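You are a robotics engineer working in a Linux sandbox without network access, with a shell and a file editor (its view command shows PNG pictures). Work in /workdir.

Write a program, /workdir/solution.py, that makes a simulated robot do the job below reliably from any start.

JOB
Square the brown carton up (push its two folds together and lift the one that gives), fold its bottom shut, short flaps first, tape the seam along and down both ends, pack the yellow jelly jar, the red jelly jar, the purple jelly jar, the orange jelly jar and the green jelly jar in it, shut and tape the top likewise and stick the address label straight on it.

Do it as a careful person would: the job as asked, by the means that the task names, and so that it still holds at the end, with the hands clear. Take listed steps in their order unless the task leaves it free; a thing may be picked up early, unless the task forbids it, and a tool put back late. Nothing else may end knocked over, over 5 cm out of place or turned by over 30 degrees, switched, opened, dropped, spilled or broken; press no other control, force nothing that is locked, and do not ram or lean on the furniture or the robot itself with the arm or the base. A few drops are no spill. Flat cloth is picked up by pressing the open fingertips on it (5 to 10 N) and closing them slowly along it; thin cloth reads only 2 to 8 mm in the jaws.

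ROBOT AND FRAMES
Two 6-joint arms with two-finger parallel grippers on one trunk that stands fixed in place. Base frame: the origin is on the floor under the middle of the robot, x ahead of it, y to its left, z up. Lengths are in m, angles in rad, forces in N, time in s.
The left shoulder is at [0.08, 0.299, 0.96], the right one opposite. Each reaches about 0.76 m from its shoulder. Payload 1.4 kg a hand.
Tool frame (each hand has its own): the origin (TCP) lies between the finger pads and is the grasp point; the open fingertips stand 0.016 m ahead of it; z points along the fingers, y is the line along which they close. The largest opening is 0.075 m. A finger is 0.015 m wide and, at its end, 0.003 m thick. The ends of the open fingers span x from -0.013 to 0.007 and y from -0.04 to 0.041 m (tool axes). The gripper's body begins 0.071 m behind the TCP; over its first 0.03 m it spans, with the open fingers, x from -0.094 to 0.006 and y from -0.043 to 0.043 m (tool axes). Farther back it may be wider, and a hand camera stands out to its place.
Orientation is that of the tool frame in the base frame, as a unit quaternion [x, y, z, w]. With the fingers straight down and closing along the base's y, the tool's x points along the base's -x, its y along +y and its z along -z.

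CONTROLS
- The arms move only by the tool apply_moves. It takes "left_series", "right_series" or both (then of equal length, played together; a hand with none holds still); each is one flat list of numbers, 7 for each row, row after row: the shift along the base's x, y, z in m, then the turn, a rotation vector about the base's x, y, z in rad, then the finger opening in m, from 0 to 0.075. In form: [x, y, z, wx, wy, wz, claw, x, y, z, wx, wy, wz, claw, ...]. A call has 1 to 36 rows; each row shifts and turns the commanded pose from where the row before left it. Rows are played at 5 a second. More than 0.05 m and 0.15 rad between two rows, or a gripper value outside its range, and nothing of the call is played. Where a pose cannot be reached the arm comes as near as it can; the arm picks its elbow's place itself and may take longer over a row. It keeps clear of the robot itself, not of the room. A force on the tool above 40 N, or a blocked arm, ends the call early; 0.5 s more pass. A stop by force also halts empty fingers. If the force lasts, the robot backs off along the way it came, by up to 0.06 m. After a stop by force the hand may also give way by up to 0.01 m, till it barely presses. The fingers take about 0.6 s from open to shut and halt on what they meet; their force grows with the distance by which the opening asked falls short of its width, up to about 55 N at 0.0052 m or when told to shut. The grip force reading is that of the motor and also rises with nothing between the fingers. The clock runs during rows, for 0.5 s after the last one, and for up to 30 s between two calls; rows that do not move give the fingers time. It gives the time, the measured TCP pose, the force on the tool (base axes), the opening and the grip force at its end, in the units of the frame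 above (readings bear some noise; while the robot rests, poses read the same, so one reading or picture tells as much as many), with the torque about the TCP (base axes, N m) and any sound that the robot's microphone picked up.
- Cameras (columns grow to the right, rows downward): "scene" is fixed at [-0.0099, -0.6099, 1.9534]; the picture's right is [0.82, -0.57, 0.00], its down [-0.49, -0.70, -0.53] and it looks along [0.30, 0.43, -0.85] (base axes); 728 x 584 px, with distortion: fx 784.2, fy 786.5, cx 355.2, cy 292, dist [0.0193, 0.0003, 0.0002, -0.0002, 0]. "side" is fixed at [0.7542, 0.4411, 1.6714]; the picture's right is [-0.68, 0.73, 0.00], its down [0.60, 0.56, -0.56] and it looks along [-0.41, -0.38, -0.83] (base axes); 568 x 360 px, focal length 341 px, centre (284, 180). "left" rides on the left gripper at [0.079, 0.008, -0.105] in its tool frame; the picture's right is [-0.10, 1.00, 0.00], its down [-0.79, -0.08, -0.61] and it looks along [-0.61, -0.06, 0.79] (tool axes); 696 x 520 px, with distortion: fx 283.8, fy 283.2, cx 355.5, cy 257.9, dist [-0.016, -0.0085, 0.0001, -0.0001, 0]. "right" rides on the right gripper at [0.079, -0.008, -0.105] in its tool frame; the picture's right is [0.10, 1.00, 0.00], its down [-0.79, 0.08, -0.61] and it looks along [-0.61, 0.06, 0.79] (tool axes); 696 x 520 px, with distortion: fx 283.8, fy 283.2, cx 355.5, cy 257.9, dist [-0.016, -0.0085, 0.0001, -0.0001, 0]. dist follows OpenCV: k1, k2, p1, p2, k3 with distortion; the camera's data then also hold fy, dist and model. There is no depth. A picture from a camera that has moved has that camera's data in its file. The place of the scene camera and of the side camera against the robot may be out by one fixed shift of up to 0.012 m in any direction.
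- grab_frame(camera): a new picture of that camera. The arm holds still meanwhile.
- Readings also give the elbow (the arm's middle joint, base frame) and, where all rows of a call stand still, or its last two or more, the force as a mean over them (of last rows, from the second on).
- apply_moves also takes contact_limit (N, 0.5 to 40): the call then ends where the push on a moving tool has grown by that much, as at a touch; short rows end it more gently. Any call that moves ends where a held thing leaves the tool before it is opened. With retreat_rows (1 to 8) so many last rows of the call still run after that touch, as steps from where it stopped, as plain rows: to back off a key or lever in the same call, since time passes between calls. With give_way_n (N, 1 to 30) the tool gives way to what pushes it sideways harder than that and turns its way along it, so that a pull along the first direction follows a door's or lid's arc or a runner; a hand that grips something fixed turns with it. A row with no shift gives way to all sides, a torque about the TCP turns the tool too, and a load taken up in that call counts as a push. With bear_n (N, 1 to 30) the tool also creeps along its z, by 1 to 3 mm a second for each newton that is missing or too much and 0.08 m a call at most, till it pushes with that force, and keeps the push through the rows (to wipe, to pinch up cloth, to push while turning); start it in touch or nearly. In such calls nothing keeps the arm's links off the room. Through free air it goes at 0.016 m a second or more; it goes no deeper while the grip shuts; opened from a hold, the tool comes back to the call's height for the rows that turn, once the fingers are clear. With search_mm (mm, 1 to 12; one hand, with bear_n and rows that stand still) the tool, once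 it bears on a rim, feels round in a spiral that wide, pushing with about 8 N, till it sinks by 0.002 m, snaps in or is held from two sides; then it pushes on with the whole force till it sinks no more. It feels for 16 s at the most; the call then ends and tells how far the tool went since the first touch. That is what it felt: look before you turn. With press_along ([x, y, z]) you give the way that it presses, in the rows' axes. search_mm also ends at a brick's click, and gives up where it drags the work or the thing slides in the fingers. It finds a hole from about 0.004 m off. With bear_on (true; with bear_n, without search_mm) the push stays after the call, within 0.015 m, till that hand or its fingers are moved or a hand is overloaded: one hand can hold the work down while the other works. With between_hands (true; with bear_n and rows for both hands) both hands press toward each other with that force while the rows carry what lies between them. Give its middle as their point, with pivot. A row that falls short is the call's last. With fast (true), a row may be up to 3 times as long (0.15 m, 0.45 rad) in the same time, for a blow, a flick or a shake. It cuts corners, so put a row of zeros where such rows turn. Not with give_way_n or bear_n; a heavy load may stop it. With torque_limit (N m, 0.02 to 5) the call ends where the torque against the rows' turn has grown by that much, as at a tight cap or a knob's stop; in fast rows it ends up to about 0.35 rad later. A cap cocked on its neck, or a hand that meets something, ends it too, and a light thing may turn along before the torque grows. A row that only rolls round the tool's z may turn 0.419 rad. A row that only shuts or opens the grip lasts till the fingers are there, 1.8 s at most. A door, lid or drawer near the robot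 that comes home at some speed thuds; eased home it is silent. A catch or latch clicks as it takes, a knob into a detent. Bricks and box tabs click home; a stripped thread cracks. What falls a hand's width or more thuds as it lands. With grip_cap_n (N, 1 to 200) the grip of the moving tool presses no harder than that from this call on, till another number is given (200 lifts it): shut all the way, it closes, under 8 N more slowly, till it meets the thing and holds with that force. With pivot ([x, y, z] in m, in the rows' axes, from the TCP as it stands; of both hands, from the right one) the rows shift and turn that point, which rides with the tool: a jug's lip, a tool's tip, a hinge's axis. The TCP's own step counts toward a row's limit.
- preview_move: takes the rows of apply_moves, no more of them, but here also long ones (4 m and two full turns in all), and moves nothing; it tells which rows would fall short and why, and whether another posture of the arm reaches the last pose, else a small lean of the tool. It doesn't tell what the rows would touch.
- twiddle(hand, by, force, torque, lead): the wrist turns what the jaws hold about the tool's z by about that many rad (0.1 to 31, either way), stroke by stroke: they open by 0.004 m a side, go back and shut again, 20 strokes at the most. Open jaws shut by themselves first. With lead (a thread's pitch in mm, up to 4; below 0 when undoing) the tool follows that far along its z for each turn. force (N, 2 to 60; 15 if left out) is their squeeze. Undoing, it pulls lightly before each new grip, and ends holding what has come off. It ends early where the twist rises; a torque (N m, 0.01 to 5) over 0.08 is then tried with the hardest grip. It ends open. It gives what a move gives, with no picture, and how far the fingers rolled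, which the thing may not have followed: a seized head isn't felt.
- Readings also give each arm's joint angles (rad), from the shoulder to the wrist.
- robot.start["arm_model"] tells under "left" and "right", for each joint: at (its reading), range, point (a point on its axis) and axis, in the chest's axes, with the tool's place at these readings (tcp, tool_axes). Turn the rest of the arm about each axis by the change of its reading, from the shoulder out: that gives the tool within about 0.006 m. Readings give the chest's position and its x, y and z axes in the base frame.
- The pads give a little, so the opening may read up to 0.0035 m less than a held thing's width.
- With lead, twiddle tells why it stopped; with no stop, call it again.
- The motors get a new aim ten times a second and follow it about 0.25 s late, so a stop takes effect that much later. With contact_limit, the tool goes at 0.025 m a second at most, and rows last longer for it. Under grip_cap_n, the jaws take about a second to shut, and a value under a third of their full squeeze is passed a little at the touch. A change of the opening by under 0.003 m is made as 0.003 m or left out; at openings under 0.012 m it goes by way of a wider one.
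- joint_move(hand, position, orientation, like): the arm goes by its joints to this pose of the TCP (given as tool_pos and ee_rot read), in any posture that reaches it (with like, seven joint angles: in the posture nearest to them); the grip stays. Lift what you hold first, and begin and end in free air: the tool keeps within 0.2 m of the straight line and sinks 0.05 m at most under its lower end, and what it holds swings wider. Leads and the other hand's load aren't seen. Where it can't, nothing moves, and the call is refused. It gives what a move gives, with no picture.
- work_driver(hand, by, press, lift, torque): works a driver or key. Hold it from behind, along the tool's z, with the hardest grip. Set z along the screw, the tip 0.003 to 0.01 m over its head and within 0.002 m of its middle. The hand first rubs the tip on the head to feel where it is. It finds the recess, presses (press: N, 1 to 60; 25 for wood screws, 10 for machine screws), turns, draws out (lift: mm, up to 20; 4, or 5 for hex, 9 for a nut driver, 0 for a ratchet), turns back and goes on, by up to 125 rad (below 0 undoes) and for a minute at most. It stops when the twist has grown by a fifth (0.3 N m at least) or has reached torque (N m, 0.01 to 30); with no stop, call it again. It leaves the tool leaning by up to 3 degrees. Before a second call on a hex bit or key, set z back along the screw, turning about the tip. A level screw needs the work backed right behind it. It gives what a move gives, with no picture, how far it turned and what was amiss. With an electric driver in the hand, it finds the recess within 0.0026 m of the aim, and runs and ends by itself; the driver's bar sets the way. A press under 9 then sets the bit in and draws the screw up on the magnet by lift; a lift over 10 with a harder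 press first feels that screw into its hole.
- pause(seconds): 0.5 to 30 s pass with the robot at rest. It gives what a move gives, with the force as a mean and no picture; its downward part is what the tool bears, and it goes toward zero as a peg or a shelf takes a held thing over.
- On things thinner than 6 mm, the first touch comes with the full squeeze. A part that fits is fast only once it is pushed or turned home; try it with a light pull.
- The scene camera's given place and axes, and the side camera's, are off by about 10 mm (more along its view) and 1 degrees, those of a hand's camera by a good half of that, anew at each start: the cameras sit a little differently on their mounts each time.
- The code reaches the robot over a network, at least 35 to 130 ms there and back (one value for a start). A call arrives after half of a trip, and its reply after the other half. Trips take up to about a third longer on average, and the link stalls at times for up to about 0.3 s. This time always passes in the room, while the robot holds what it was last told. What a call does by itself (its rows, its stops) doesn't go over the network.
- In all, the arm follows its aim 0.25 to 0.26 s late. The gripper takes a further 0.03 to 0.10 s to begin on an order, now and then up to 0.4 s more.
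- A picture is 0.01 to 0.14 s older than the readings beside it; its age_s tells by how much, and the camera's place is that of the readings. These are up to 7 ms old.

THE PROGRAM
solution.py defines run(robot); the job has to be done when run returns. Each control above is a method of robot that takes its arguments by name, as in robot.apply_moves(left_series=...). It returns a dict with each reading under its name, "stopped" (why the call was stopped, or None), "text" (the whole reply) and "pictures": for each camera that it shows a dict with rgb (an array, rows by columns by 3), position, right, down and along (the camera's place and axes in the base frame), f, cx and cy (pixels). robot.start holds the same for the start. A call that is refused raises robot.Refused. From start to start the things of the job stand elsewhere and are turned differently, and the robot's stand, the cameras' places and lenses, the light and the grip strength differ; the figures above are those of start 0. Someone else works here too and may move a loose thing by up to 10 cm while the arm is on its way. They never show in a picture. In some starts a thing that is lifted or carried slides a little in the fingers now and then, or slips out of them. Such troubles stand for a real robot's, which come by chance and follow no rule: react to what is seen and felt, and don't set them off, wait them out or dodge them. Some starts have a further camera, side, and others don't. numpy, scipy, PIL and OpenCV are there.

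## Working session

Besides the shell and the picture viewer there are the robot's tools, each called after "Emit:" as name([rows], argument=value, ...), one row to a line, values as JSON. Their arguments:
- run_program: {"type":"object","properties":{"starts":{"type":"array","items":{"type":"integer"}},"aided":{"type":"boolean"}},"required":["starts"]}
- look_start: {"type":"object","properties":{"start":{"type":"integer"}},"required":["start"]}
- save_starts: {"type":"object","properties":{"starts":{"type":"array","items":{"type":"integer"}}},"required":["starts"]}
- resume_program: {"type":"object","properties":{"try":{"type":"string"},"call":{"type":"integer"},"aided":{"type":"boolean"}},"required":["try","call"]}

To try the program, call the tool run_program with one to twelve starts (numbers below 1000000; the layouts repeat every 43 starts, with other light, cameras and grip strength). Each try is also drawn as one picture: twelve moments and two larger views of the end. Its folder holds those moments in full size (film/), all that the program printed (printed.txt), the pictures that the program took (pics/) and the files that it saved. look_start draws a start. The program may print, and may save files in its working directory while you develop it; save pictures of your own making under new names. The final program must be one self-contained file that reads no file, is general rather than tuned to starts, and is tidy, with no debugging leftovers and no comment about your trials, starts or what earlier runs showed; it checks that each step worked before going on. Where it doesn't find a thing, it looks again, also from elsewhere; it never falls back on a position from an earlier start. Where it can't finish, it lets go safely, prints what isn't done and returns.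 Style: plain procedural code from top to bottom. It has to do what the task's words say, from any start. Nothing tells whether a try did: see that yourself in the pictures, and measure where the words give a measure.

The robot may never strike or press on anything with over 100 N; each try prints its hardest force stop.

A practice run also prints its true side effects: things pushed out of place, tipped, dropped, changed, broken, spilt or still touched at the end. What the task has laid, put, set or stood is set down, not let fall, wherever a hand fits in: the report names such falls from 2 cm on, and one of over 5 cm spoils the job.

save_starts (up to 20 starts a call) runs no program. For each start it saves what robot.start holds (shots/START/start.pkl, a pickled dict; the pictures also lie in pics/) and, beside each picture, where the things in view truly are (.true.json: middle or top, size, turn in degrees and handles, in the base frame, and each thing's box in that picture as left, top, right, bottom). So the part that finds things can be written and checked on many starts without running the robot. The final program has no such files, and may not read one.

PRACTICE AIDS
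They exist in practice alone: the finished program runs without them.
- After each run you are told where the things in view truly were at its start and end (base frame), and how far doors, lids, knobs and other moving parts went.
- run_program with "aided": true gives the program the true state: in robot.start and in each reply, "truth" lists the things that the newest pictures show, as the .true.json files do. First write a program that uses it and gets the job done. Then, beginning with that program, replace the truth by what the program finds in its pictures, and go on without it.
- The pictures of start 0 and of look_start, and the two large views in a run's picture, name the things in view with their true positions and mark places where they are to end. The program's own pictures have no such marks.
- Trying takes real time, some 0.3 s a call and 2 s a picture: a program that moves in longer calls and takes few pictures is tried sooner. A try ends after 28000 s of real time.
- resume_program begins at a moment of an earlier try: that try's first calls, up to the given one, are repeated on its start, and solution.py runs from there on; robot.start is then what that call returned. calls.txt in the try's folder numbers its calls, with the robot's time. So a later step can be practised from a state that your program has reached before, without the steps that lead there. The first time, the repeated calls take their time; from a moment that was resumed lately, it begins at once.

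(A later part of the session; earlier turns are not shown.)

```bash
cd /workdir; cat src/g_plan.py src/h_look.py src/i_open.py
```

```text
# ---------------------------------------------------------------- choosing poses

def frame(middle, axes):
    return SimpleNamespace(middle=middle, axes=axes)


def on(base, tip, R, claw=0.0, push=(0, 0, 0)):
    """A waypoint in a frame such as the carton's: the fingertips' place, the hand's axes, its opening and its push."""
    R = base.axes @ R
    return base.middle + base.axes @ tip - R @ TIP, R, claw, np.r_[base.axes @ push, 0, 0, 0]


def tip_in(base, hand):
    p, R = where(hand)
    return (p + R @ TIP - base.middle) @ base.axes


def backed(waypoint, by):
    p, R, claw, _ = waypoint
    return p - by * R[:, 2], R, claw, NO_PUSH


def thing_boxes(*but):
    return [box for name, known in S.things.items() if name not in but for box in known.boxes]


def edge_balls(*cartons):
    edges = np.vstack([box_edges(box.boxes)[0] for box in cartons])
    return np.c_[edges, np.zeros(len(edges))]


def room_for(group):
    """The least gap between these balls and the things on the table."""
    near = [box for box in thing_boxes() if cdist([box[0]], group[:, :3]).min() < np.linalg.norm(box[2]) + 0.05]
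    return gaps(group, near).min()


def spare(hand, waypoints, boxes=(), others=balls(), back=0.0):
    """How well the arm fits at these poses, and on the way in from that far back: 1 is amply, below 0 not at all."""
    least = min(min(reserve(hand, *w[:2]) for w in waypoints) / 0.12, 1)
    if least < 0:
        return least - 10
    group = np.array([pose_balls(hand, w) for w in [*waypoints, backed(waypoints[0], back)]])
    room = gaps(group, [*boxes, *ROBOT_BOXES, slab(S.table - 0.005), slab(S.table + 0.3, BACK + 0.03)], others)
    return min(least, (room / np.minimum(0.4 * group[..., 3], 0.01)).min())


def choose(options, worth, enough=0.8):
    """The first option that is good enough, or else the best one, with its worth."""
    best = (None, -np.inf)
    for option in options:
        value = worth(option)
        if value > best[1]:
            best = (option, value)
        if value >= enough:
            break
    return best


# ---------------------------------------------------------------- looking

CAMERAS, USUAL_TABLE, LEAST_TABLE = (LEFT, RIGHT, SCENE), 0.735, {LEFT: 0.41, RIGHT: 0.55}


def rest_pose(hand, aside=0.28):
    """Out of the way, with the camera on the working place."""
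    return vec(0.28, aside * SIDE[hand], S.table + 0.27), pointing(-45 * SIDE[hand], 22)


def rest(*hands, aside=0.28):
    for hand in hands:
        travel(hand, pose(hand, *rest_pose(hand, aside), 0.0 if S.grip[hand] else WIDE))


def look_around():
    """Pictures from many sides, taken with the hands that hold nothing."""
    views = []
    for hand in (h for h in HANDS if not busy(h)):
        for entry in SURVEY[1:7]:
            if spare(hand, [survey_pose(hand, *entry)], carton_boxes(), other_arm(hand)) >= 1:
                with suppress(Trouble):
                    travel(hand, survey_pose(hand, *entry))
                    views.append(look(hand))
        rest(hand)
    return views + [look(SCENE)]


def survey():
    S.table = USUAL_TABLE
    views = calibrate()
    for _ in range(2):
        S.box = S.box or find_flat_carton(views, S.table, 0.01)
        S.table = S.box.table if S.box else S.table
        for name in (GUN, LABEL, "green", "purple", "red", "yellow", "orange"):
            found = S.things.get(name) or find_thing(views, name)
            if found:
                S.things[name] = found
        missing = [name for name in (GUN, LABEL, *JARS) if name not in S.things] + ["carton"] * (not S.box)
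        if not missing:
            break
        views += [v for v in look_around() if v["hand"] in HANDS]
    else:
        raise Trouble("not found: " + ", ".join(missing))
    S.reach = {h: max(LEAST_TABLE[h], *(SIDE[h] * S.things[name].p[1] for name in JARS)) for h in HANDS}
    rest(*HANDS)
    place_scene_camera(look(SCENE))


def other_stances(box):
    """How the carton may have come to rest instead, as long as it is empty."""
    if box.skew < 25 or any(S.packed.values()):
        return []
    taped = box.under > 45 or S.tape_holds
    shapes = [(0, LYING, 90 * taped), (0, STANDING, 90 * taped)] + [(90, STANDING, 0)] * taped
    return [carton(*(body(box) - rot_z(rad(box.yaw))[:, 1] * WALL / 2 * (stance == LYING))[:2], box.table, box.yaw, box.skew, [flaps] * 4, stance, under)
            for flaps, stance, under in shapes if (stance, under) != (box.stance, box.under)]


def see_carton(place=0.008, yaw=3, skew=0, flaps=0, cameras=CAMERAS):
    """Brings what is known of the carton up to date; tells how far it is from where it was thought to be."""
    expect(table=S.table)
    S.views = [look(c) for c in cameras]
    box, score = follow_carton(S.views, S.box, place, yaw, skew, flaps)
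    if score < 0.42:
        S.views = [look(c) for c in CAMERAS]
        box, score = max((follow_carton(S.views, guess, 0.05, 15, 2 * skew, 2 * np.asarray(flaps)) for guess in [S.box, *other_stances(S.box)]),
                         key=lambda fit: fit[1])
    if score < 0.42:
        raise Trouble("the carton is not to be seen")
    old, S.box = S.box, box
    return np.linalg.norm(box.middle - old.middle) + 0.1 * abs(rad(box.yaw - old.yaw))


def expect(**changes):
    """Notes what a step should have done to the carton."""
    box = S.box
    S.box = carton(**{**dict(x=box.middle[0], y=box.middle[1], table=box.table, yaw=box.yaw, skew=box.skew, flaps=box.flaps,
                             stance=box.stance, under=box.under), **changes})


# ---------------------------------------------------------------- squaring the carton up
# The lying carton's level frame: origin on the table at the near end of the right wall's lower crease, x into the carton, y to the left.

TABLE_EDGE = 0.335
LIP, PIN, PUSHER, FOLD_ARC, OVERBEND, SPRUNG_BACK = -FLAP, 0.09, -0.0635, 0.145, 110, 43
WORKING_PLACES = [(0.42, 0.025, -118), (0.412, 0.015, -117), (0.405, 0.005, -115), (0.4, -0.005, -113)]
SQUARING_PLACES = [(0.395, -0.02, -110), (0.39, -0.035, -107)]


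def ground(box):
    axes = rot_z(rad(box.yaw + 90))
    return frame(vec(*box.boxes[6][0][:2], box.table) - axes @ vec(WALL / 2, HALF_LENGTH, 0), axes)


def lying(floor, skew):
    middle = floor.middle + floor.axes[:, 1] * (HALF_LENGTH - HALF_WIDTH * np.cos(rad(skew)))
    return carton(*middle[:2], floor.middle[2], yaw_of(floor.axes) - 90, skew, [0] * 4, LYING, 0)


FLAT_SHAPE, OPENING_SHAPE = (edge_balls(*[lying(frame(0 * EZ, np.eye(3)), skew) for skew in skews]) for skews in ([2], [2, 90, OVERBEND]))


def pin_pose(floor, tilt, inside, z, push=(0, 0, 0)):
    return on(floor, (LIP + inside, PIN, z), pointing(0, tilt, -90), 0.0, push)


def fold_pose(floor, R, angle, push=(0, 0, 0), off=0.0):
    a = rad(angle)
    return on(floor, (PUSHER, -0.011 - off - FOLD_ARC * np.cos(a), max(0.007, FOLD_ARC * np.sin(a) - 0.003)), R, 0.0, push)


def opening_hands(floor):
    """The left hand's tilt and the right hand's axes for opening the carton there, and how well all of it fits."""
    boxes, free = thing_boxes(), room_for(placed(OPENING_SHAPE, floor.middle, floor.axes)) / 0.01
    if free < -0.8:
        return None, None, free - 5
    tilt, left = choose((36, 44), lambda t: spare(LEFT, [pin_pose(floor, t, 0, 0.004)], boxes))
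    if left < -0.8:
        return None, None, left - 5
    pinning = pose_balls(LEFT, pin_pose(floor, tilt, 0, 0.004))
    R, right = choose([pointing(h, t, -90) for h, t in ((95, 40), (105, 36), (115, 36), (80, 36), (100, 28))], lambda R: min(
        spare(RIGHT, [fold_pose(floor, R, 0, off=0.02), fold_pose(floor, R, 0), fold_pose(floor, R, 60)], boxes, pinning),
        spare(RIGHT, [fold_pose(floor, R, OVERBEND)], boxes, pinning - (0, 0, 0, 0.012))))
    return tilt, R, min(free, left, right, flap_grip(lying(floor, SPRUNG_BACK))[1] if right > -0.8 else right)


def way_to_room():
    """The flat carton's level frames on the way to the nearest place where there is room to open it; none if it lies there."""
    def moved(by):
        Q = rot_z(by[2] * rad(500))
        return frame(middle + by * (1, 1, 0) + Q @ (start.middle - middle), Q @ start.axes)

    def way(by):
        ways = [[moved(by * (s + early * s * (1 - s))) for s in (0.2, 0.4, 0.6, 0.8, 1)] for early in (0 * EZ, *CORNERS[1:-1])]
        return choose(ways, lambda floors: room_for(np.vstack([placed(FLAT_SHAPE, f.middle, f.axes) for f in floors])), enough)

    def worth(by):
        floor = moved(by)
        on_table = min((floor.middle + floor.axes @ (LIP, y, 0))[0] + slack - TABLE_EDGE for y, slack in ((PIN, 0), (-0.15, 0.04)))
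        value = on_table / 0.01 + 0.8 + (not by.any())
        value = min(value, opening_hands(floor)[2] + 0.3 * (not by.any())) if value > -0.8 else value - 5
        tried.append((value, by))
        return value - 20 * (value > -0.8 and way(by)[1] < enough)

    start, middle, enough, tried = ground(S.box), S.box.middle * (1, 1, 0), min(0.003, room_for(edge_balls(S.box)) - 0.002), []
    options = [0.02 * vec(x, y, a) for x in range(-6, 7) for y in range(-6, 10) for a in range(-4, 5)]
    by, value = choose(sorted(options, key=np.linalg.norm), worth)
    if value < 0.5:
        finer = [near + 0.007 * d for _, near in sorted(tried, key=lambda t: -t[0])[:12] for d in (*CORNERS, *np.eye(3), *-np.eye(3))]
        by, value = choose([by, *finer], worth)
    note("slide", by * (1, 1, 500), round(value, 2))
    return [start, *way(by)[0]] if by.any() and value > -0.8 else []


def slide_carton(floors):
    """Slides the flat carton under a fingertip of each hand, unless it has been moved meanwhile."""
    def hands(floor, up, push=0):
        return {h: on(floor, (-0.02, y, 0.011 + up), pointing(-25 * SIDE[h], 18, -60 * SIDE[h]), 0.0, -push * EZ)
                for h, y in ((LEFT, 0.16), (RIGHT, -0.08))}

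    for hand, waypoint in hands(floors[0], 0.035).items():
        travel(hand, waypoint)
    if see_carton(0.006, 2) < 0.02:
        together(hands(floors[0], -0.002), *[hands(floor, 0, 4) for floor in (*floors, floors[-1])], speed=0.06)
        settle(*HANDS, within=0.003)
        ease(*HANDS)
        together(hands(floors[-1], 0.05), speed=0.1)
        S.box = lying(floors[-1], 2)
        see_carton(0.012, 4)


def pin_lip(floor, tilt):
    """Sets the left fingertips on the strip of the lower layer that stands out from under the upper one; tells if they are on it."""
    move(LEFT, pin_pose(floor, tilt, 0.02, 0.022), pin_pose(floor, tilt, 0.02, 0.012, (0, 0, -4)), speed=0.04)
    top = tip_in(floor, LEFT)[2]
    move(LEFT, pin_pose(floor, tilt, 0.02, top + 0.01), pin_pose(floor, tilt, -0.008, top + 0.01), pin_pose(floor, tilt, -0.008, top - 0.004), speed=0.06)
    settle(LEFT, within=0.001)
    move(LEFT, pin_pose(floor, tilt, 0.003, top - 0.004), pin_pose(floor, tilt, 0.009, top - 0.01), speed=0.015)
    push_with(LEFT, floor.axes @ (1, 0, -6))
    note("lip", top * 1000, tip_in(floor, LEFT) * 1000)
    return 0.005 < top - tip_in(floor, LEFT)[2] < 0.0092


def open_carton():
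    """Holds the lower layer down and pushes the right fold up and over, so that the creases keep the carton open."""
    floor = ground(S.box)
    tilt, R, fit = opening_hands(floor)
    if fit < -0.8:
        raise Trouble("there is no room to open the carton")
    travel(LEFT, pin_pose(floor, tilt, -0.01, 0.045))
    travel(RIGHT, backed(fold_pose(floor, R, 0, off=0.015), 0.05))
    moved = see_carton(0.004, 1)
    S.table, floor = S.box.table, ground(S.box)
    if moved < 0.015 and pin_lip(floor, tilt):
        push_with(LEFT, floor.axes @ (3, 0, -20))
        see_carton(0.004, 1)
        floor = ground(S.box)
        move(RIGHT, fold_pose(floor, R, 0, off=0.005), speed=0.08)
        settle(RIGHT)
        move(RIGHT, fold_pose(floor, R, 0, off=-0.011), speed=0.02)
        move_both({RIGHT: [fold_pose(floor, R, 0, (0, 8, -1))], LEFT: [pose(LEFT, push=floor.axes @ (3, -4, -20))]})
        move(RIGHT, *[fold_pose(floor, R, a, (0, 8, 0)) for a in (6, 12, 20, 30, 40)], speed=0.04)
        note("fold", tip_in(floor, RIGHT) * 1000, force(RIGHT), tsum())
        move(RIGHT, *[fold_pose(floor, R, a, (0, f, 0)) for a, f in ((50, 7), (65, 5), (80, 5), (95, 5), (OVERBEND, 5))], speed=0.08)
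        note("fold", tip_in(floor, RIGHT) * 1000, force(RIGHT), tsum())
        move(RIGHT, *[fold_pose(floor, R, a, (0, f, 0)) for a, f in ((100, 2), (85, 0), (70, 0), (50, 0))], fold_pose(floor, R, 45, off=0.05), speed=0.1)
    ease(LEFT)
    move(LEFT, pin_pose(floor, tilt, -0.02, 0.025), pin_pose(floor, tilt, -0.04, 0.06), speed=0.06)
    rest(LEFT)
    views = [look(camera) for camera in CAMERAS]
    S.box, _ = max((follow_carton(views, lying(floor, skew), 0.01, 3, spread, 2) for skew, spread in ((SPRUNG_BACK, 8), (2, 0))), key=lambda fit: fit[1])


def open_up():
    for _ in range(4):
        for _ in range(3):
            floors = way_to_room()
            if not floors:
                break
            slide_carton(floors)
        open_carton()
        if S.box.skew > 25:
            return
    raise Trouble("the carton does not open")


def flap_pose(base, skew, u, tilt, droop=0, claw=0.05):
    """The right hand on the long flap at +w, its jaws turned out of the flap's plane by droop."""
    place = vec(HALF_WIDTH * np.cos(rad(skew)) + u, HALF_WIDTH * np.sin(rad(skew)) + CARD / 2, FLAP - 0.017)
    return base.middle + base.axes @ place, base.axes @ rot_x(-rad(droop)) @ pointing(180, tilt), claw, NO_PUSH


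def flap_grip(box):
    """The grip on the lying carton's upper flap as (place along it, tilt, droop), and how well it fits."""
    return choose([(0.025, tilt, droop) for droop in (12, 20, 30) for tilt in (40, 30, 50)],
                  lambda grip: spare(RIGHT, [flap_pose(box, box.skew, *grip)], thing_boxes(), back=0.05))


def aloft(box, over, yaw, pitch, gap):
    """The carton's frame, tipped by pitch from standing, with its body over a place and its lowest corner by gap above the table."""
    corners = (np.vstack([m + (CORNERS * half) @ A.T for m, A, half in box.boxes]) - box.middle) @ box.axes
    axes = rot_z(rad(yaw)) @ rot_x(rad(pitch))
    return frame(vec(*(over + axes[:, 2] * WALL / 2)[:2], S.table + gap - (corners @ axes[2]).min()), axes)


def check_flap(hand):
    if not holds_flap(hand):
        raise Trouble(f"the {hand} hand has no hold of its flap")


def upright(place, skew=90):
    """The standing carton with its far wall where that of the squared carton at this place is."""
    middle = vec(*place[:2], 0) + rot_z(rad(place[2])) @ (HALF_WIDTH * vec(-np.cos(rad(skew)), 1 - np.sin(rad(skew)), 0))
    return carton(*middle[:2], S.table, place[2], skew, [0] * 4, STANDING, 90)


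def working_place(skew):
    """The middle and the yaw that let both hands work on the standing carton, and leave room for it as long as it is askew."""
    place, _ = choose(WORKING_PLACES + SQUARING_PLACES * int(skew < 70), lambda at: min(
        room_for(edge_balls(upright(at))), 0.008 + room_for(edge_balls(upright(at, skew))) if skew < 70 else 1), 0.02)
    return upright(place, skew).middle * (1, 1, 0), place[2]


def stand_up():
    """Takes the lying carton by its upper flap, swings it under the hand and sets it down on its far end; the hand keeps hold."""
    grip, _ = flap_grip(S.box)
    travel(RIGHT, backed(flap_pose(S.box, S.box.skew, *grip), 0.05))
    see_carton(0.004, 1, 2, 2, (RIGHT, SCENE))
    box, (u, tilt, droop), relaxed = S.box, grip, min(S.box.skew + 6, 90)
    goal, yaw = working_place(relaxed)
    note("place", *goal[:2], yaw)
    move(RIGHT, flap_pose(box, box.skew, *grip), speed=0.08)
    shift(RIGHT, 0.008 * EZ, speed=0.02, claw=0.0)
    shift(RIGHT, 0.012 * EZ, speed=0.03)
    check_flap(RIGHT)
    steps = [aloft(box, body(box) + share * (goal - body(box)), box.yaw + share * (yaw - box.yaw), pitch * (90 - droop), gap)
             for share, pitch, gap in ((0, 1, 0.003), (0.1, 0.85, 0.03), (0.4, 0.55, 0.035), (0.8, 0.2, 0.035), (1, 0, 0.03), (1, 0, 0.012), (1, 0, -0.001))]
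    path = [flap_pose(step, box.skew, u, tilt, claw=0.0) for step in steps]
    move(RIGHT, *path[:-1], speed=0.1)
    settle(RIGHT)
    move(RIGHT, path[-1], speed=0.03)
    check_flap(RIGHT)
    expect(x=goal[0], y=goal[1], yaw=yaw, stance=STANDING, skew=relaxed)
    see_carton(0.008, 3, 8 if box.skew < 70 else 3, 4)
```

```bash
cd /workdir; cat src/m_turn.py src/n_jars.py src/p_job.py src/k_carry.py
```

```text
# ---------------------------------------------------------------- turning the carton over

SQUEEZE, BALANCE = 7, -0.011


def squeezing(centre, axes, gap=0.0, press=0.0):
    """Both hands' fingertips on the end walls of a carton that is placed like this; the left ones are apart, so that it turns with them."""
    waypoints = {}
    for hand, lean, spin, claw in ((LEFT, 80, 0, 0.036), (RIGHT, 76, 270, 0.0)):
        out, along = END[hand] * EX, vec(0, np.sin(rad(lean)), -np.cos(rad(lean)))
        R = tool_axes(along * np.cos(rad(40)) - out * np.sin(rad(40)), -out) @ rot_z(rad(spin))
        waypoints[hand] = on(frame(centre, axes), out * (HALF_LENGTH + CARD + 0.003 + gap) + BALANCE * EZ, R, claw, -press * out)
    return waypoints


def tip_over():
    """Takes the carton between both hands and lays it down with its open end toward the robot."""
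    def tipped(pitch, x, y, height, yaw, gap=0.0, press=SQUEEZE):
        return squeezing(vec(x, y, S.table + height), rot_z(rad(yaw)) @ rot_x(-rad(pitch)), gap, press)

    for hand, goal in squeezing(body(S.box) + 0.03 * EZ, S.box.axes, 0.04).items():
        travel(hand, goal)
    see_carton(0.005, 2)
    centre, axes, yaw = body(S.box), S.box.axes, S.box.yaw
    together(squeezing(centre, axes, 0.02), speed=0.1)
    settle(*HANDS)
    together(squeezing(centre, axes), *[squeezing(centre, axes, 0, SQUEEZE)] * 2, speed=0.04)
    x, y = 0.435, choose((0, -0.015, -0.03), lambda side: min(
        spare(h, [w], thing_boxes()) for h, w in tipped(90, 0.435, side, 0.078, -90, 0.02).items()), 0.3)[0]
    together(tipped(0, *centre[:2], 0.18, yaw), tipped(22, 0.44, 0.02, 0.2, (yaw - 100) / 2), tipped(45, 0.44, y / 2, 0.2, -100),
             tipped(68, 0.43, y, 0.19, -92), tipped(90, x, y, 0.15, -90), tipped(90, x, y, 0.078, -90), speed=0.06)
    together(*[tipped(90, x, y, z, -90, gap, 0) for z, gap in ((0.078, 0), (0.078, 0.02), (0.16, 0.04))], speed=0.05)
    S.box = carton(x - WALL / 2, y, S.table, -90, 90, [0] * 4, LYING, 90)
    rest(*HANDS)
    see_carton(0.012, 6)


# ---------------------------------------------------------------- the jars

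# For each hand, the places in the carton that it can fill: u, w, and the hand's heading and tilt there.
SLOTS = {LEFT: [(-0.075, -0.014, 0, -12), (0.075, -0.014, 180, -12), (0.0, -0.016, 0, -6)],
         RIGHT: [(0.039, 0.042, -100, -12), (-0.039, 0.042, -90, -12), (0.0, -0.042, 75, -12)]}
PACKING_TILT, FLOOR, TIGHT = -12, 2 * CARD, -0.5


def jar_grip(p, heading, tilt, claw=0.07):
    """From above the fingers hold the lid; from the side they reach farther round the jar."""
    R, height, short = pointing(heading, tilt), np.interp(tilt, (20, 60), (0.057, 0.047)), np.interp(tilt, (15, 45), (0.008, 0))
    return p + height * EZ - short * R[:, 2] + 0.003 * R[:, 0], R, claw, NO_PUSH


def jar_heading(hand, name, p, tilt, packing=False):
    """The hand's heading for a jar that stands at p, and how well it fits, now or when the carton stands ready for packing."""
    outward = np.degrees(np.arctan2(*(p - ARM_BASE[hand])[1::-1]))
    boxes = thing_boxes(name) + (upright(WORKING_PLACES[0]).boxes if packing and S.box.stance == LYING else S.box.boxes)
    return choose([outward + a * s for a in (0, 20, 40, 60, 75, 90, 100, 108) for s in (1, -1)],
                  lambda heading: spare(hand, [jar_grip(p, heading, tilt)], boxes, back=0.05), 0.7)


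def holds_jar(hand):
    return holds(hand, 0.04, 0.053)


def check_jar(hand):
    if not holds_jar(hand):
        raise Trouble(f"the {hand} hand has no hold of the jar")


def take_jar(hand, name, tilt):
    def grip_on(jar):
        heading, fit = jar_heading(hand, name, jar.p, tilt)
        if fit < TIGHT:
            raise Trouble(f"the {name} jar cannot be gripped")
        return jar_grip(jar.p, heading, tilt)

    goal = approach(hand, name, grip_on, 0.07)
    move(hand, backed(goal, 0.03), speed=0.1)
    settle(hand, within=0.003)
    move(hand, goal, speed=0.06)
    settle(hand)
    close(hand)
    check_jar(hand)
    (place, R), p, axes = where(hand), S.things[name].p, goal[1] @ pointing(0, tilt).T
    hold(hand, name, p + axes[:, 1] * (axes[:, 1] @ (place - p)), axes)
    move(hand, *[bring(hand, held_pose(hand)[0] + z * EZ, axes) for z in (0.02, 0.06, 0.1)], speed=0.12)
    check_jar(hand)


def carry_jar(hand, p, R):
    travel(hand, bring(hand, p, R))
    check_jar(hand)


def stand_jar(hand, spot):
    """Sets the jar down on the table."""
    tilt = np.degrees(np.arctan2(S.grip[hand].R[2, 0], -S.grip[hand].R[2, 2]))
    R = rot_z(rad(jar_heading(hand, S.grip[hand].name, spot, tilt)[0]))
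    carry_jar(hand, spot + 0.1 * EZ, R)
    set_down(hand, spot, R, 0.07)
    move(hand, backed(S.aim[hand], 0.07), speed=0.1)


def hands_for(name):
    return sorted(HANDS, key=lambda hand: -SIDE[hand] * S.things[name].p[1])


def in_the_way(p):
    """Whether a jar there hinders opening the carton or turning it over."""
    if S.box.under > 45:
        return False
    swept = [box for skew in (2, OVERBEND) for box in lying(ground(S.box), skew).boxes]
    return (p[0] < 0.58 and -0.23 < p[1] < 0.3) or (p[0] < 0.61 and abs(p[1]) < 0.2) or room_round(p, swept) < 0.03


def room_round(p, boxes):
    return gaps(balls((*p + 0.03 * EZ, JAR_RADIUS)), boxes)[0]


def fetching(hand, name, packing=False):
    """The hand's tilt for taking the jar from where it stands, and how well it fits."""
    return choose(range(0, 60, 4), lambda tilt: jar_heading(hand, name, S.things[name].p, tilt, packing)[1], 0.7)


def parking(hand, name):
    """The hand's tilt for moving the jar, a spot for it, and how well both fit."""
    def room(spot):
        return min(room_round(spot, thing_boxes(name) + S.box.boxes), room_round(spot, S.things[GUN].boxes) - 0.03)

    p, (tilt, fit) = S.things[name].p, fetching(hand, name)
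    spots = [vec(x, y * SIDE[hand], S.table) for x in (0.37, 0.395, 0.42, 0.445, 0.47) for y in np.arange(S.reach[hand], 0.2, -0.02)]
    spots = sorted((s for s in spots if room(s) > 0.015 and not in_the_way(s)), key=lambda s: 0.1 * np.linalg.norm(s - p) - min(room(s), 0.05))
    spot, fit_there = choose(spots * int(fit > TIGHT), lambda s: min(jar_heading(hand, name, s, tilt)[1], jar_heading(hand, name, s, PACKING_TILT, True)[1]), 0.7)
    return tilt, spot, min(fit, fit_there)


def park_jar(name):
    """Stands the jar where it is out of the way and can be gripped for packing."""
    hand, fit = choose(hands_for(name), lambda h: parking(h, name)[2], 0.5)
    if fit < TIGHT:
        raise Trouble(f"the {name} jar cannot be moved")
    tilt, spot, _ = parking(hand, name)
    note("park", name, hand, tilt, spot, fit)
    take_jar(hand, name, tilt)
    stand_jar(hand, spot)
    rest(hand)


def packing_hand(name):
    """The hand that can grip the jar for packing and has a slot left, or None."""
    for hand in hands_for(name):
        if len(S.packed[hand]) < 3 and jar_heading(hand, name, S.things[name].p, PACKING_TILT)[1] > 0.5:
            return hand
    return None


def clear_the_way():
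    """Moves the jars that are in the carton's way, or would be out of reach behind it."""
    for name in sorted(JARS, key=lambda n: S.things[n].p[0]):
        if in_the_way(S.things[name].p) or all(fetching(hand, name, True)[1] < 0.5 for hand in hands_for(name)):
            park_jar(name)


def pack_jar(name):
    """Lowers the jar into the carton, over the middle at first and then into its slot."""
    def over_slot(height, inward):
        place = vec(u, w, height - WALL - CARD) - inward * unit((u, 2 * w, 0))
        return S.box.middle + S.box.axes @ place, S.box.axes @ rot_z(rad(heading))

    if name not in S.things:
        seek(name)
    if not packing_hand(name):
        park_jar(name)
    hand = packing_hand(name)
    u, w, heading, tilt = SLOTS[hand][len(S.packed[hand])]
    take_jar(hand, name, tilt)
    carry_jar(hand, *over_slot(0.2, 0.02))
    see_carton(0.005, 2)
    way = [reachable(hand, bring(hand, *over_slot(*step))) for step in ((0.2, 0.02), (0.15, 0.02), (0.11, 0.015), (0.085, 0.005), (0.05, 0.002))]
    for stretch in (way[:2], way[2:4], way[4:]):
        move(hand, *stretch, speed=0.08)
        settle(hand, within=0.003, most=3)
        note("in", miss(hand)[:3] * 1000, herr(name, *held_pose(hand)), terr(S.box))
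        if not holds_jar(hand) or np.linalg.norm(miss(hand)[:3]) > 0.012:
            raise Trouble(f"the {name} jar does not go in")
    set_down(hand, *over_slot(FLOOR, 0), 0.056)
    S.packed[hand].append(name)
    del S.things[name]
    move(hand, *[(p, R, 0.056, NO_PUSH) for p, R, _, _ in way[::-1][:-1]], speed=0.12)
    rest(hand)


# ---------------------------------------------------------------- after a trouble

def back_off(hand):
    """Takes the hand off the work; it lets go of all but a thing that it carries."""
    if S.grip[hand] and not (holds_gun(hand) or holds_jar(hand) or S.grip[hand].name == LABEL):
        S.things[S.grip[hand].name] = S.taken_from[S.grip[hand].name]
        unhold(hand)
    ease(hand)
    if not S.grip[hand] and holds(hand, -1, 1):
        move(hand, *[pose(hand, claw=opening(hand) + 0.015)] * 3)
    p, R = where(hand)
    inside = S.box and S.box.stance == STANDING and (abs(tip_in(S.box, hand)[:2]) < (HALF_LENGTH, HALF_WIDTH)).all()
    if inside or S.grip[hand]:
        shift(hand, max(0.08, S.box.middle[2] + 0.13 - p[2]) * EZ, speed=0.08)
    else:
        shift(hand, 0.06 * unit(EZ - 2 * R[:, 2]), speed=0.08)


def put_back(hand):
    if S.grip[hand].name == GUN:
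        put_gun_back()
    elif S.grip[hand].name in JARS:
        stand_jar(hand, S.taken_from[S.grip[hand].name].p)


def withdraw():
    """Empties the hands and takes them out of the way, as far as that can be done."""
    for hand in HANDS:
        with suppress(Trouble):
            back_off(hand)
    for hand in sorted(HANDS, key=lambda h: bool(S.grip[h])):
        with suppress(Trouble):
            if S.grip[hand]:
                put_back(hand)
            rest(hand)


def see_carton_anew():
    """Bent flaps that no tape holds have sprung half way up, but a bent far flap keeps the short ones down."""
    loose = S.box.stance == STANDING and not S.tape_holds
    if loose:
        expect(flaps=S.bent / 2)
    if loose and S.bent[FAR_FLAP]:
        expect(flaps=[86, 86, *S.box.flaps[2:]])
    see_carton(0.015, 6, 8 * (S.box.skew > 10), 10 * loose)
    if loose and S.box.flaps[FAR_FLAP] > 15:
        expect(flaps=[86, 86, *S.box.flaps[2:]])
        see_carton(0.005, 2, 2, (0, 0, 4, 4))


def persist(step, *arguments):
    """Does a step; after a trouble it takes the hands away, looks at the carton again and tries anew."""
    for S.attempt in range(5):
        try:
            if S.attempt and S.box:
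                see_carton_anew()
            return step(*arguments)
        except (Trouble, ValueError) as trouble:
            print(f"{step.__name__.replace('_', ' ')}: {trouble}")
            withdraw()
    raise Trouble("a step failed again and again")


# ---------------------------------------------------------------- the job

def square_carton():
    if S.box.skew < 25:
        clear_the_way()
        open_up()
    if S.box.stance == LYING:
        stand_up()


def fold_short_flaps():
    hold_far_flap(False)
    if S.box.skew < 80:
        square_up()
    else:
        travel(LEFT, on_flap(LEFT_FLAP, S.box.flaps[LEFT_FLAP], 0.06, HALF_WIDTH - NEAR_CORNER, ACROSS_FLAT, off=0.03))
        see_carton(0.005, 2)
    bend_left_flap()
    draw_into_place()
    change_holding_hand()
    fold_right_flap()
    straddle_short_flaps()


def fold_shut():
    """Goes on from wherever the flaps stand."""
    if not S.tape_holds:
        draw_into_place()
        if S.box.flaps[FAR_FLAP] < 15:
            fold_short_flaps()
        elif S.box.flaps[NEAR_FLAP] < 15:
            press_short_flaps()
        if S.box.flaps[NEAR_FLAP] < 35:
            bend_long_flaps()
        else:
            fold_near_flap()
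        shut_far_flap()
        unfold(LEFT, NEAR_FLAP, *NEAR_TOUCH)
    shut_near_flap()


def shut_and_tape():
    if RIGHT in S.untaped:
        put_gun_back()
        fold_shut()
        tape_right_half()
        S.untaped.remove(RIGHT)
        lift_off(LEFT)
        rest(LEFT)
    if LEFT in S.untaped:
        tape_left_half()
        S.untaped.remove(LEFT)
        rest(RIGHT)
    put_gun_back()
    rest(RIGHT)
    expect(flaps=[90] * 4)
    see_carton(0.005, 2, 2)
    S.untaped = {hand for hand in HANDS if tape_missing(hand)}
    if S.untaped:
        raise Trouble("the tape does not cover the seam")


def turn_over():
    if S.box.under < 45:
        push_away()
        tip_over()
    if S.box.stance == LYING:
        stand_up()
        let_go_of_flap(RIGHT)
    if S.box.under < 45:
        raise Trouble("the carton is still upside down")
    S.untaped, S.tape_holds, S.bent = set(HANDS), False, np.zeros(4)
    expect(flaps=[0] * 4, skew=90)
    rest(RIGHT)


def stick_label():
    if not (S.grip[LEFT] or S.label_on):
        push_away()
        push_to_the_left()
        turn_for_label()
        take_label()
    if not S.label_on:
        lay_label()
    wipe_label()


STEPS = [("finding the things", survey), ("squaring the carton up", square_carton), ("shutting and taping the bottom", shut_and_tape),
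         ("turning the carton over", turn_over), *[(f"packing the {name} jar", pack_jar, name) for name in JARS],
         ("shutting and taping the top", shut_and_tape), ("sticking the label on", stick_label)]


def run(robot):
    begin(robot)
    for done, (title, *step) in enumerate(STEPS):
        note("STEP", done, title)
        try:
            persist(*step)
        except Trouble:
            print("Not done: " + ", ".join(title for title, *_ in STEPS[done:]))
            return
    print("The carton is packed, taped and labelled.")


# ---------------------------------------------------------------- carrying things

GUN_NOSE = balls((-0.035, 0.02, 0, 0.028), (0, 0, 0.015, 0.013), (0, 0, -0.015, 0.013), (-0.005, 0.045, 0, 0.026))
GUN_BALLS = np.vstack([GUN_NOSE, balls(*[(x, 0.0335, 0, 0.017) for x in (-0.275, -0.25, -0.225, -0.2, -0.175)]),
                       np.c_[circle(ROLL, 0.028, 6)[0], [0.028] * 6]])
BODIES = {GUN: (GUN_BALLS, 3.7, vec(-0.114, 0.044, 0)), LABEL: (balls(), 0.0, 0 * EZ),
          **{name: (balls((0, 0, 0.024, 0.025), (0, 0, 0.042, 0.025)), 1.2, 0.03 * EZ) for name in JARS}}


def hold(hand, name, p, R):
    """Notes how a thing lies in the hand."""
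    place, axes = where(hand)
    S.grip[hand] = grip = SimpleNamespace(name=name, p=(p - place) @ axes, R=axes.T @ R)
    shape, weight, middle = BODIES[name]
    S.held[hand], S.load[hand] = placed(shape, grip.p, grip.R), (weight, grip.p + grip.R @ middle)
    S.things.pop(name, None)


def unhold(hand):
    S.grip[hand], S.held[hand], S.load[hand] = None, balls(), NO_LOAD


def held_pose(hand):
    p, R = where(hand)
    return p + R @ S.grip[hand].p, R @ S.grip[hand].R


def bring(hand, p, R, push=0 * EZ):
    """The waypoint that puts the held thing at this pose, where it pushes with its origin."""
    axes = R @ S.grip[hand].R.T
    place = p - axes @ S.grip[hand].p
    return place, axes, S.aim[hand][2], np.r_[push, np.cross(p - place - axes @ TIP, push)]


def seek(name):
    found = find_thing(look_around(), name)
    if not found:
        raise Trouble(f"the {name} is not to be seen")
    S.things[name] = found


def see_thing(name, hand):
    """Looks at a thing from close by; tells if it is where it was thought to be."""
    old = S.things.pop(name)
    found = find_thing([look(hand), look(SCENE)], name, old)
    if not found:
        seek(name)
        return False
    S.things[name] = found
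    note("thing", name, herr(name, found.p, found.R))
    return np.linalg.norm(found.p - old.p) + 0.15 * np.linalg.norm(rotvec(found.R @ old.R.T)) < 0.015


def approach(hand, name, grip_on, back):
    """Brings the open hand before a thing, which may have been moved meanwhile, and gives the pose for gripping it."""
    if name not in S.things:
        seek(name)
    for _ in range(4):
        travel(hand, backed(grip_on(S.things[name]), back))
        if see_thing(name, hand):
            S.taken_from[name], goal = S.things[name], grip_on(S.things[name])
            if np.linalg.norm(rotvec(goal[1] @ S.aim[hand][1].T)) > 0.25:
                travel(hand, backed(goal, back))
            return goal
    raise Trouble(f"the {name} does not keep its place")


def close(hand):
    move(hand, *[pose(hand, claw=0.0)] * 3)


def set_down(hand, p, R, claw):
    """Lowers the held thing till it stands, and opens the hand."""
    move(hand, bring(hand, p + 0.012 * EZ, R), speed=0.08)
    settle(hand, within=0.002, most=4)
    move(hand, bring(hand, p - 0.002 * EZ, R), speed=0.03)
    note("down", miss(hand)[:3] * 1000, force(hand), herr(S.grip[hand].name, *held_pose(hand)))
    S.things[S.grip[hand].name] = thing(S.grip[hand].name, p, R)
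    unhold(hand)
    move(hand, *[S.aim[hand]] * 2, *[pose(hand, claw=claw)] * 3)
```

```bash
cd /workdir; cat dev/post.py | head -80; grep -h -E "slid|straddle" runs/129_*/log.txt | cut -c1-170 | head -80
```

```text
"post.py RUN(e.g. 105_start17 or - for newest) from to : tips in the carton's frame (mm), miss from aim, forces, truth per call"
import sys; sys.path.insert(0,'/workdir/dev')
from lib import *
def stream(f):
    f=open(f,'rb')
    try:
        while 1: yield pickle.load(f)
    except EOFError: pass
def opened(r):
    r=sorted(glob.glob("/workdir/runs/"+("*" if r=="-" else r if "start" in r else r+"*")))[-1]
    return r,dict(stream(r+'/hist.pkl')),{x[0]:x[2:] for x in stream(r+'/replies.pkl')}
def state(H,P,n):
    vars(S).update(pickle.loads(H[n])); S.reply=P[max(k for k in P if k<=n)][0]
if __name__=='__main__':
    r,H,P=opened(sys.argv[1]); last={}
    for n in range(int(sys.argv[2]),int(sys.argv[3])+1):
        if n not in P or n not in H: continue
        state(H,P,n); o=f"{n} {P[n][1] if len(P[n])>1 else ''} "; b=ground(S.box) if S.box.stance == LYING and not os.environ.get('B') else S.box
        for h in HANDS:
            p,R=where(h); t=tip_in(b,h); a=(S.aim[h][0]+S.aim[h][1]@TIP-b.middle)@b.axes
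            if h not in last or np.linalg.norm(p-last[h])>0.0007: o+=f"{h[0].upper()}{(t*1e3).round().astype(int)} e{((t-a)*1e3).round().astype(int)} r{np.degrees(np.linalg.norm(rotvec(R@S.aim[h][1].T))):.0f} F{(force(h)@b.axes).round().astype(int)} o{opening(h)*1e3:.0f} "
            last[h]=p
        print(' '.join((o+'| '+terr(S.box)+' '+tsum()+(' STOP' if S.reply['stopped'] else '')+' '+str(S.reply.get('heard',''))).split()).replace('[ ','['))
40: slide [0.02 0.04 0. ] 1.0
57: slide [0. 0. 0.] 1.3
174: slid [ -0.9 -31. 1.4] [66.2 1.9 1.4] err[-1 5 1] y-0.5 s0 t90 bb-5 lb94 rb93 rw87
186: straddle [ 0.7 -31.2 -11.5] err[-2 4 1] y-0.4 s0 t90 bb-5 lb99 rb100 rw87
601: slid [ 6.6 -32.4 -1.3] [67.6 1.7 3.2] err[1 3 2] y0.2 s-3 t90 bb90 fb90 lt82 rt89 rw89
613: straddle [ 7.1 -31.1 -12.8] err[-1 2 2] y-0.3 s-3 t90 bb90 fb90 lt74 rt101 rw89
58: slide [0. 0. 0.] 1.28
179: slid [ 1.7 -29.5 1.3] [69. 5. 1.6] err[0 4 1] y-0.8 s-0 t90 bb-3 lb96 rb97 rw87
190: straddle [ 0.7 -28.7 -11.4] err[0 4 1] y-0.6 s-0 t90 bb-3 lb101 rb102 rw87
674: slid [ 0.9 -29.8 -0. ] [72.5 2.9 2.8] err[0 4 3] y0.4 s0 t90 bb90 lt97 rb90 rt91 rw88
686: straddle [ 2. -28.3 -12. ] err[-1 4 3] y0.2 s0 t90 bb90 fb90 lt101 rt101 rw88
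55: slide [0. 0. 0.] 1.3
224: slid [ -1.3 -30.8 0.3] [68. 0.8 0.1] err[-2 2 2] y-0.7 s1 t90 bb-4 lb98 rb98 rw87
232: straddle [ -0.6 -29.9 -11. ] err[-2 2 2] y-0.4 s1 t90 bb-4 lb102 rb102 rw87
650: slid [ 0.8 -30.3 0.6] [75. 5.9 2.6] err[-3 2 3] y-0.8 s1 t90 bb90 lt97 rb90 rt94 rw89
662: straddle [ 1.3 -30.5 -11. ] err[-4 2 3] y-0.4 s1 t90 bb90 fb90 lt101 rt101 rw89
58: slide [ 0. 0. -10.] 1.0
76: slide [0. 0. 0.] 0.91
197: slid [ 6.8 -30.3 1.3] [70.8 1.6 -3.8] err[-1 2 0] y0.7 s-0 t90 bb-5 lb83 rb104 rw87
209: straddle [ 5.4 -29.3 -14. ] err[0 2 0] y-0.2 s-0 t90 bb-5 lb82 rb104 rw87
718: slid [ 1.3 -30. 2.1] [74.3 1.3 2.4] err[0 3 1] y0.6 s-0 t90 bb90 lt95 rb90 rt92 rw89
730: straddle [ 1.5 -28.8 -11.3] err[0 3 1] y0.1 s-0 t90 bb90 fb90 lt100 rt100 rw89
55: slide [0. 0. 0.] 1.3
171: slid [ -1.9 -28.1 0.9] [73.8 4.5 2.5] err[0 -1 2] y0.0 s0 t90 bb-4 lb97 rb96 rw87
178: straddle [ -1.8 -27.9 -6.6] err[1 -1 2] y0.6 s0 t90 bb-4 lb98 rb98 rw87
619: slid [ -0.5 -29.6 -2.3] [73.2 7.1 2.5] err[1 -2 3] y0.1 s-0 t90 bb90 lt98 rb90 rt93 rw88
628: straddle [ 2.7 -29.6 -11.3] err[0 -2 3] y-0.1 s-0 t90 bb90 lb90 lt100 rt100 rw88
56: slide [0. 0. 0.] 1.0
182: slid [ -3.5 -28.6 2.5] [65. 5. 1.1] err[-1 0 2] y-0.0 s0 t90 bb-4 lb96 rb97 rw87
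189: straddle [ -2.4 -27.3 -7.8] err[0 0 1] y-0.1 s0 t90 bb-4 lb98 rb98 rw87
615: slid [ 1.3 -29.5 0.9] [74.9 6.4 2.2] err[-1 -1 4] y0.0 s1 t90 bb90 lt95 rb90 rt93 rw89
627: straddle [ 3. -30.3 -11.9] err[-2 0 3] y0.3 s1 t90 bb90 fb90 lt100 rt99 rw89
83: slide [ 0. 0.1 -30. ] 1.0
98: slide [0. 0. 0.] 1.19
210: slid [ -1.5 -29.5 0.5] [70. 6.1 -0.2] err[-3 2 2] y0.2 s1 t90 lb96 rb97 rw87
219: straddle [ -1. -29.2 -12.9] err[-3 2 2] y0.4 s1 t90 lb101 rb101 rw87
683: slid [ 2.6 -30.1 -0.4] [74.8 7.3 3.1] err[-2 1 3] y-0.3 s1 t90 bb90 lt95 rb90 rt91 rw88
695: straddle [ 3.7 -30.7 -11.5] err[-4 2 3] y-0.1 s1 t90 bb90 lt99 rb90 rt99 rw88
62: slide [0. 0. 0.] 0.95
178: slid [ -3.3 -28.1 4.8] [67.8 6.1 -1.2] err[-1 3 2] y0.2 s0 t90 bb-4 lb94 rb100 rw87
185: straddle [ -0.8 -28.8 -4.5] err[-1 3 1] y0.1 s0 t90 bb-4 ft2 lb95 rb96 rw87
780: slid [ 0.3 -31.3 0.7] [73.1 2. 0.7] err[0 2 3] y0.1 s0 t90 bb90 lt95 rb90 rt97 rw89
788: straddle [ -0.1 -29.1 -6.9] err[0 1 3] y-0.4 s0 t90 bb90 lt96 rt96 rw89
60: slide [0. 0. 0.] 1.3
181: slid [ 0. -29.2 0.9] [66.7 4.1 0. ] err[1 3 2] y-0.8 s0 t90 bb-5 lb94 rb98 rw87
190: straddle [ 0.2 -28.8 -13.5] err[0 3 1] y-0.4 s0 t90 bb-5 lb100 rb102 rw87
654: slid [ -1.5 -31.7 -0.7] [73.9 3.9 3. ] err[0 2 3] y-0.3 s-1 t90 bb90 lt95 rb90 rt91 rw88
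666: straddle [ -0.5 -30.6 -7.8] err[0 2 3] y-0.9 s-1 t90 bb90 lt95 rt95 rw88
40: slide [ 0. 0. -30.] 0.82
56: slide [-0.02 0. 0. ] 0.9
71: slide [0. 0. 0.] 1.3
186: slid [ 5.4 -29.4 -1.8] [67.4 1.2 2.6] err[-1 6 1] y1.5 s-1 t90 lb80 rb94 rw87
195: straddle [ 3. -28.2 -11.3] err[-1 4 1] y0.6 s-1 t90 lb54 rb101 rw87
344: slid [ -0.8 -30.5 2.9] [67.5 1.5 1.9] err[-1 6 1] y1.4 s-1 t90 lb94 rb95 rw87
355: straddle [ -0.9 -28.7 -9.1] err[0 4 1] y0.6 s-1 t90 lb97 rb99 rw87
891: slid [ 2.7 -30.2 -1. ] [73.1 0.8 2.9] err[-1 4 2] y1.0 s-1 t90 bb90 lt96 rb90 rt90 rw88
903: straddle [ 1.4 -29. -11.5] err[-1 4 2] y0.9 s-1 t90 bb90 fb90 lt98 rt100 rw88
40: slide [ 0. 0. -10.] 1.0
56: slide [0. 0. 0.] 1.3
170: slid [ 6. -28.4 -2.5] [71.7 4.7 2. ] err[0 -1 2] y-0.5 s-0 t90 lb82 rb94 rw87
182: straddle [ 2.7 -29.1 -7.7] err[0 0 2] y0.5 s-0 t90 fb-2 lb77 rb99 rw87
77: slide [0. 0. 0.] 1.3
217: slid [ -1.1 -29.7 0.3] [68.3 5.2 0.9] err[-1 0 2] y-0.3 s0 t90 lb97 rb98 rw87
226: straddle [ 0.2 -29.1 -11.2] err[-2 0 2] y-0.4 s0 t90 lb101 rb102 rw87
695: slid [ 3.7 -31.7 0.3] [76.4 6.7 2.8] err[-2 0 4] y-0.4 s0 t90 bb90 lt96 rb90 rt94 rw89
707: straddle [ 2.3 -29.5 -11.5] err[-3 0 4] y0.0 s0 t90 bb90 bt-2 fb90 lt100 rt100 rw89
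```

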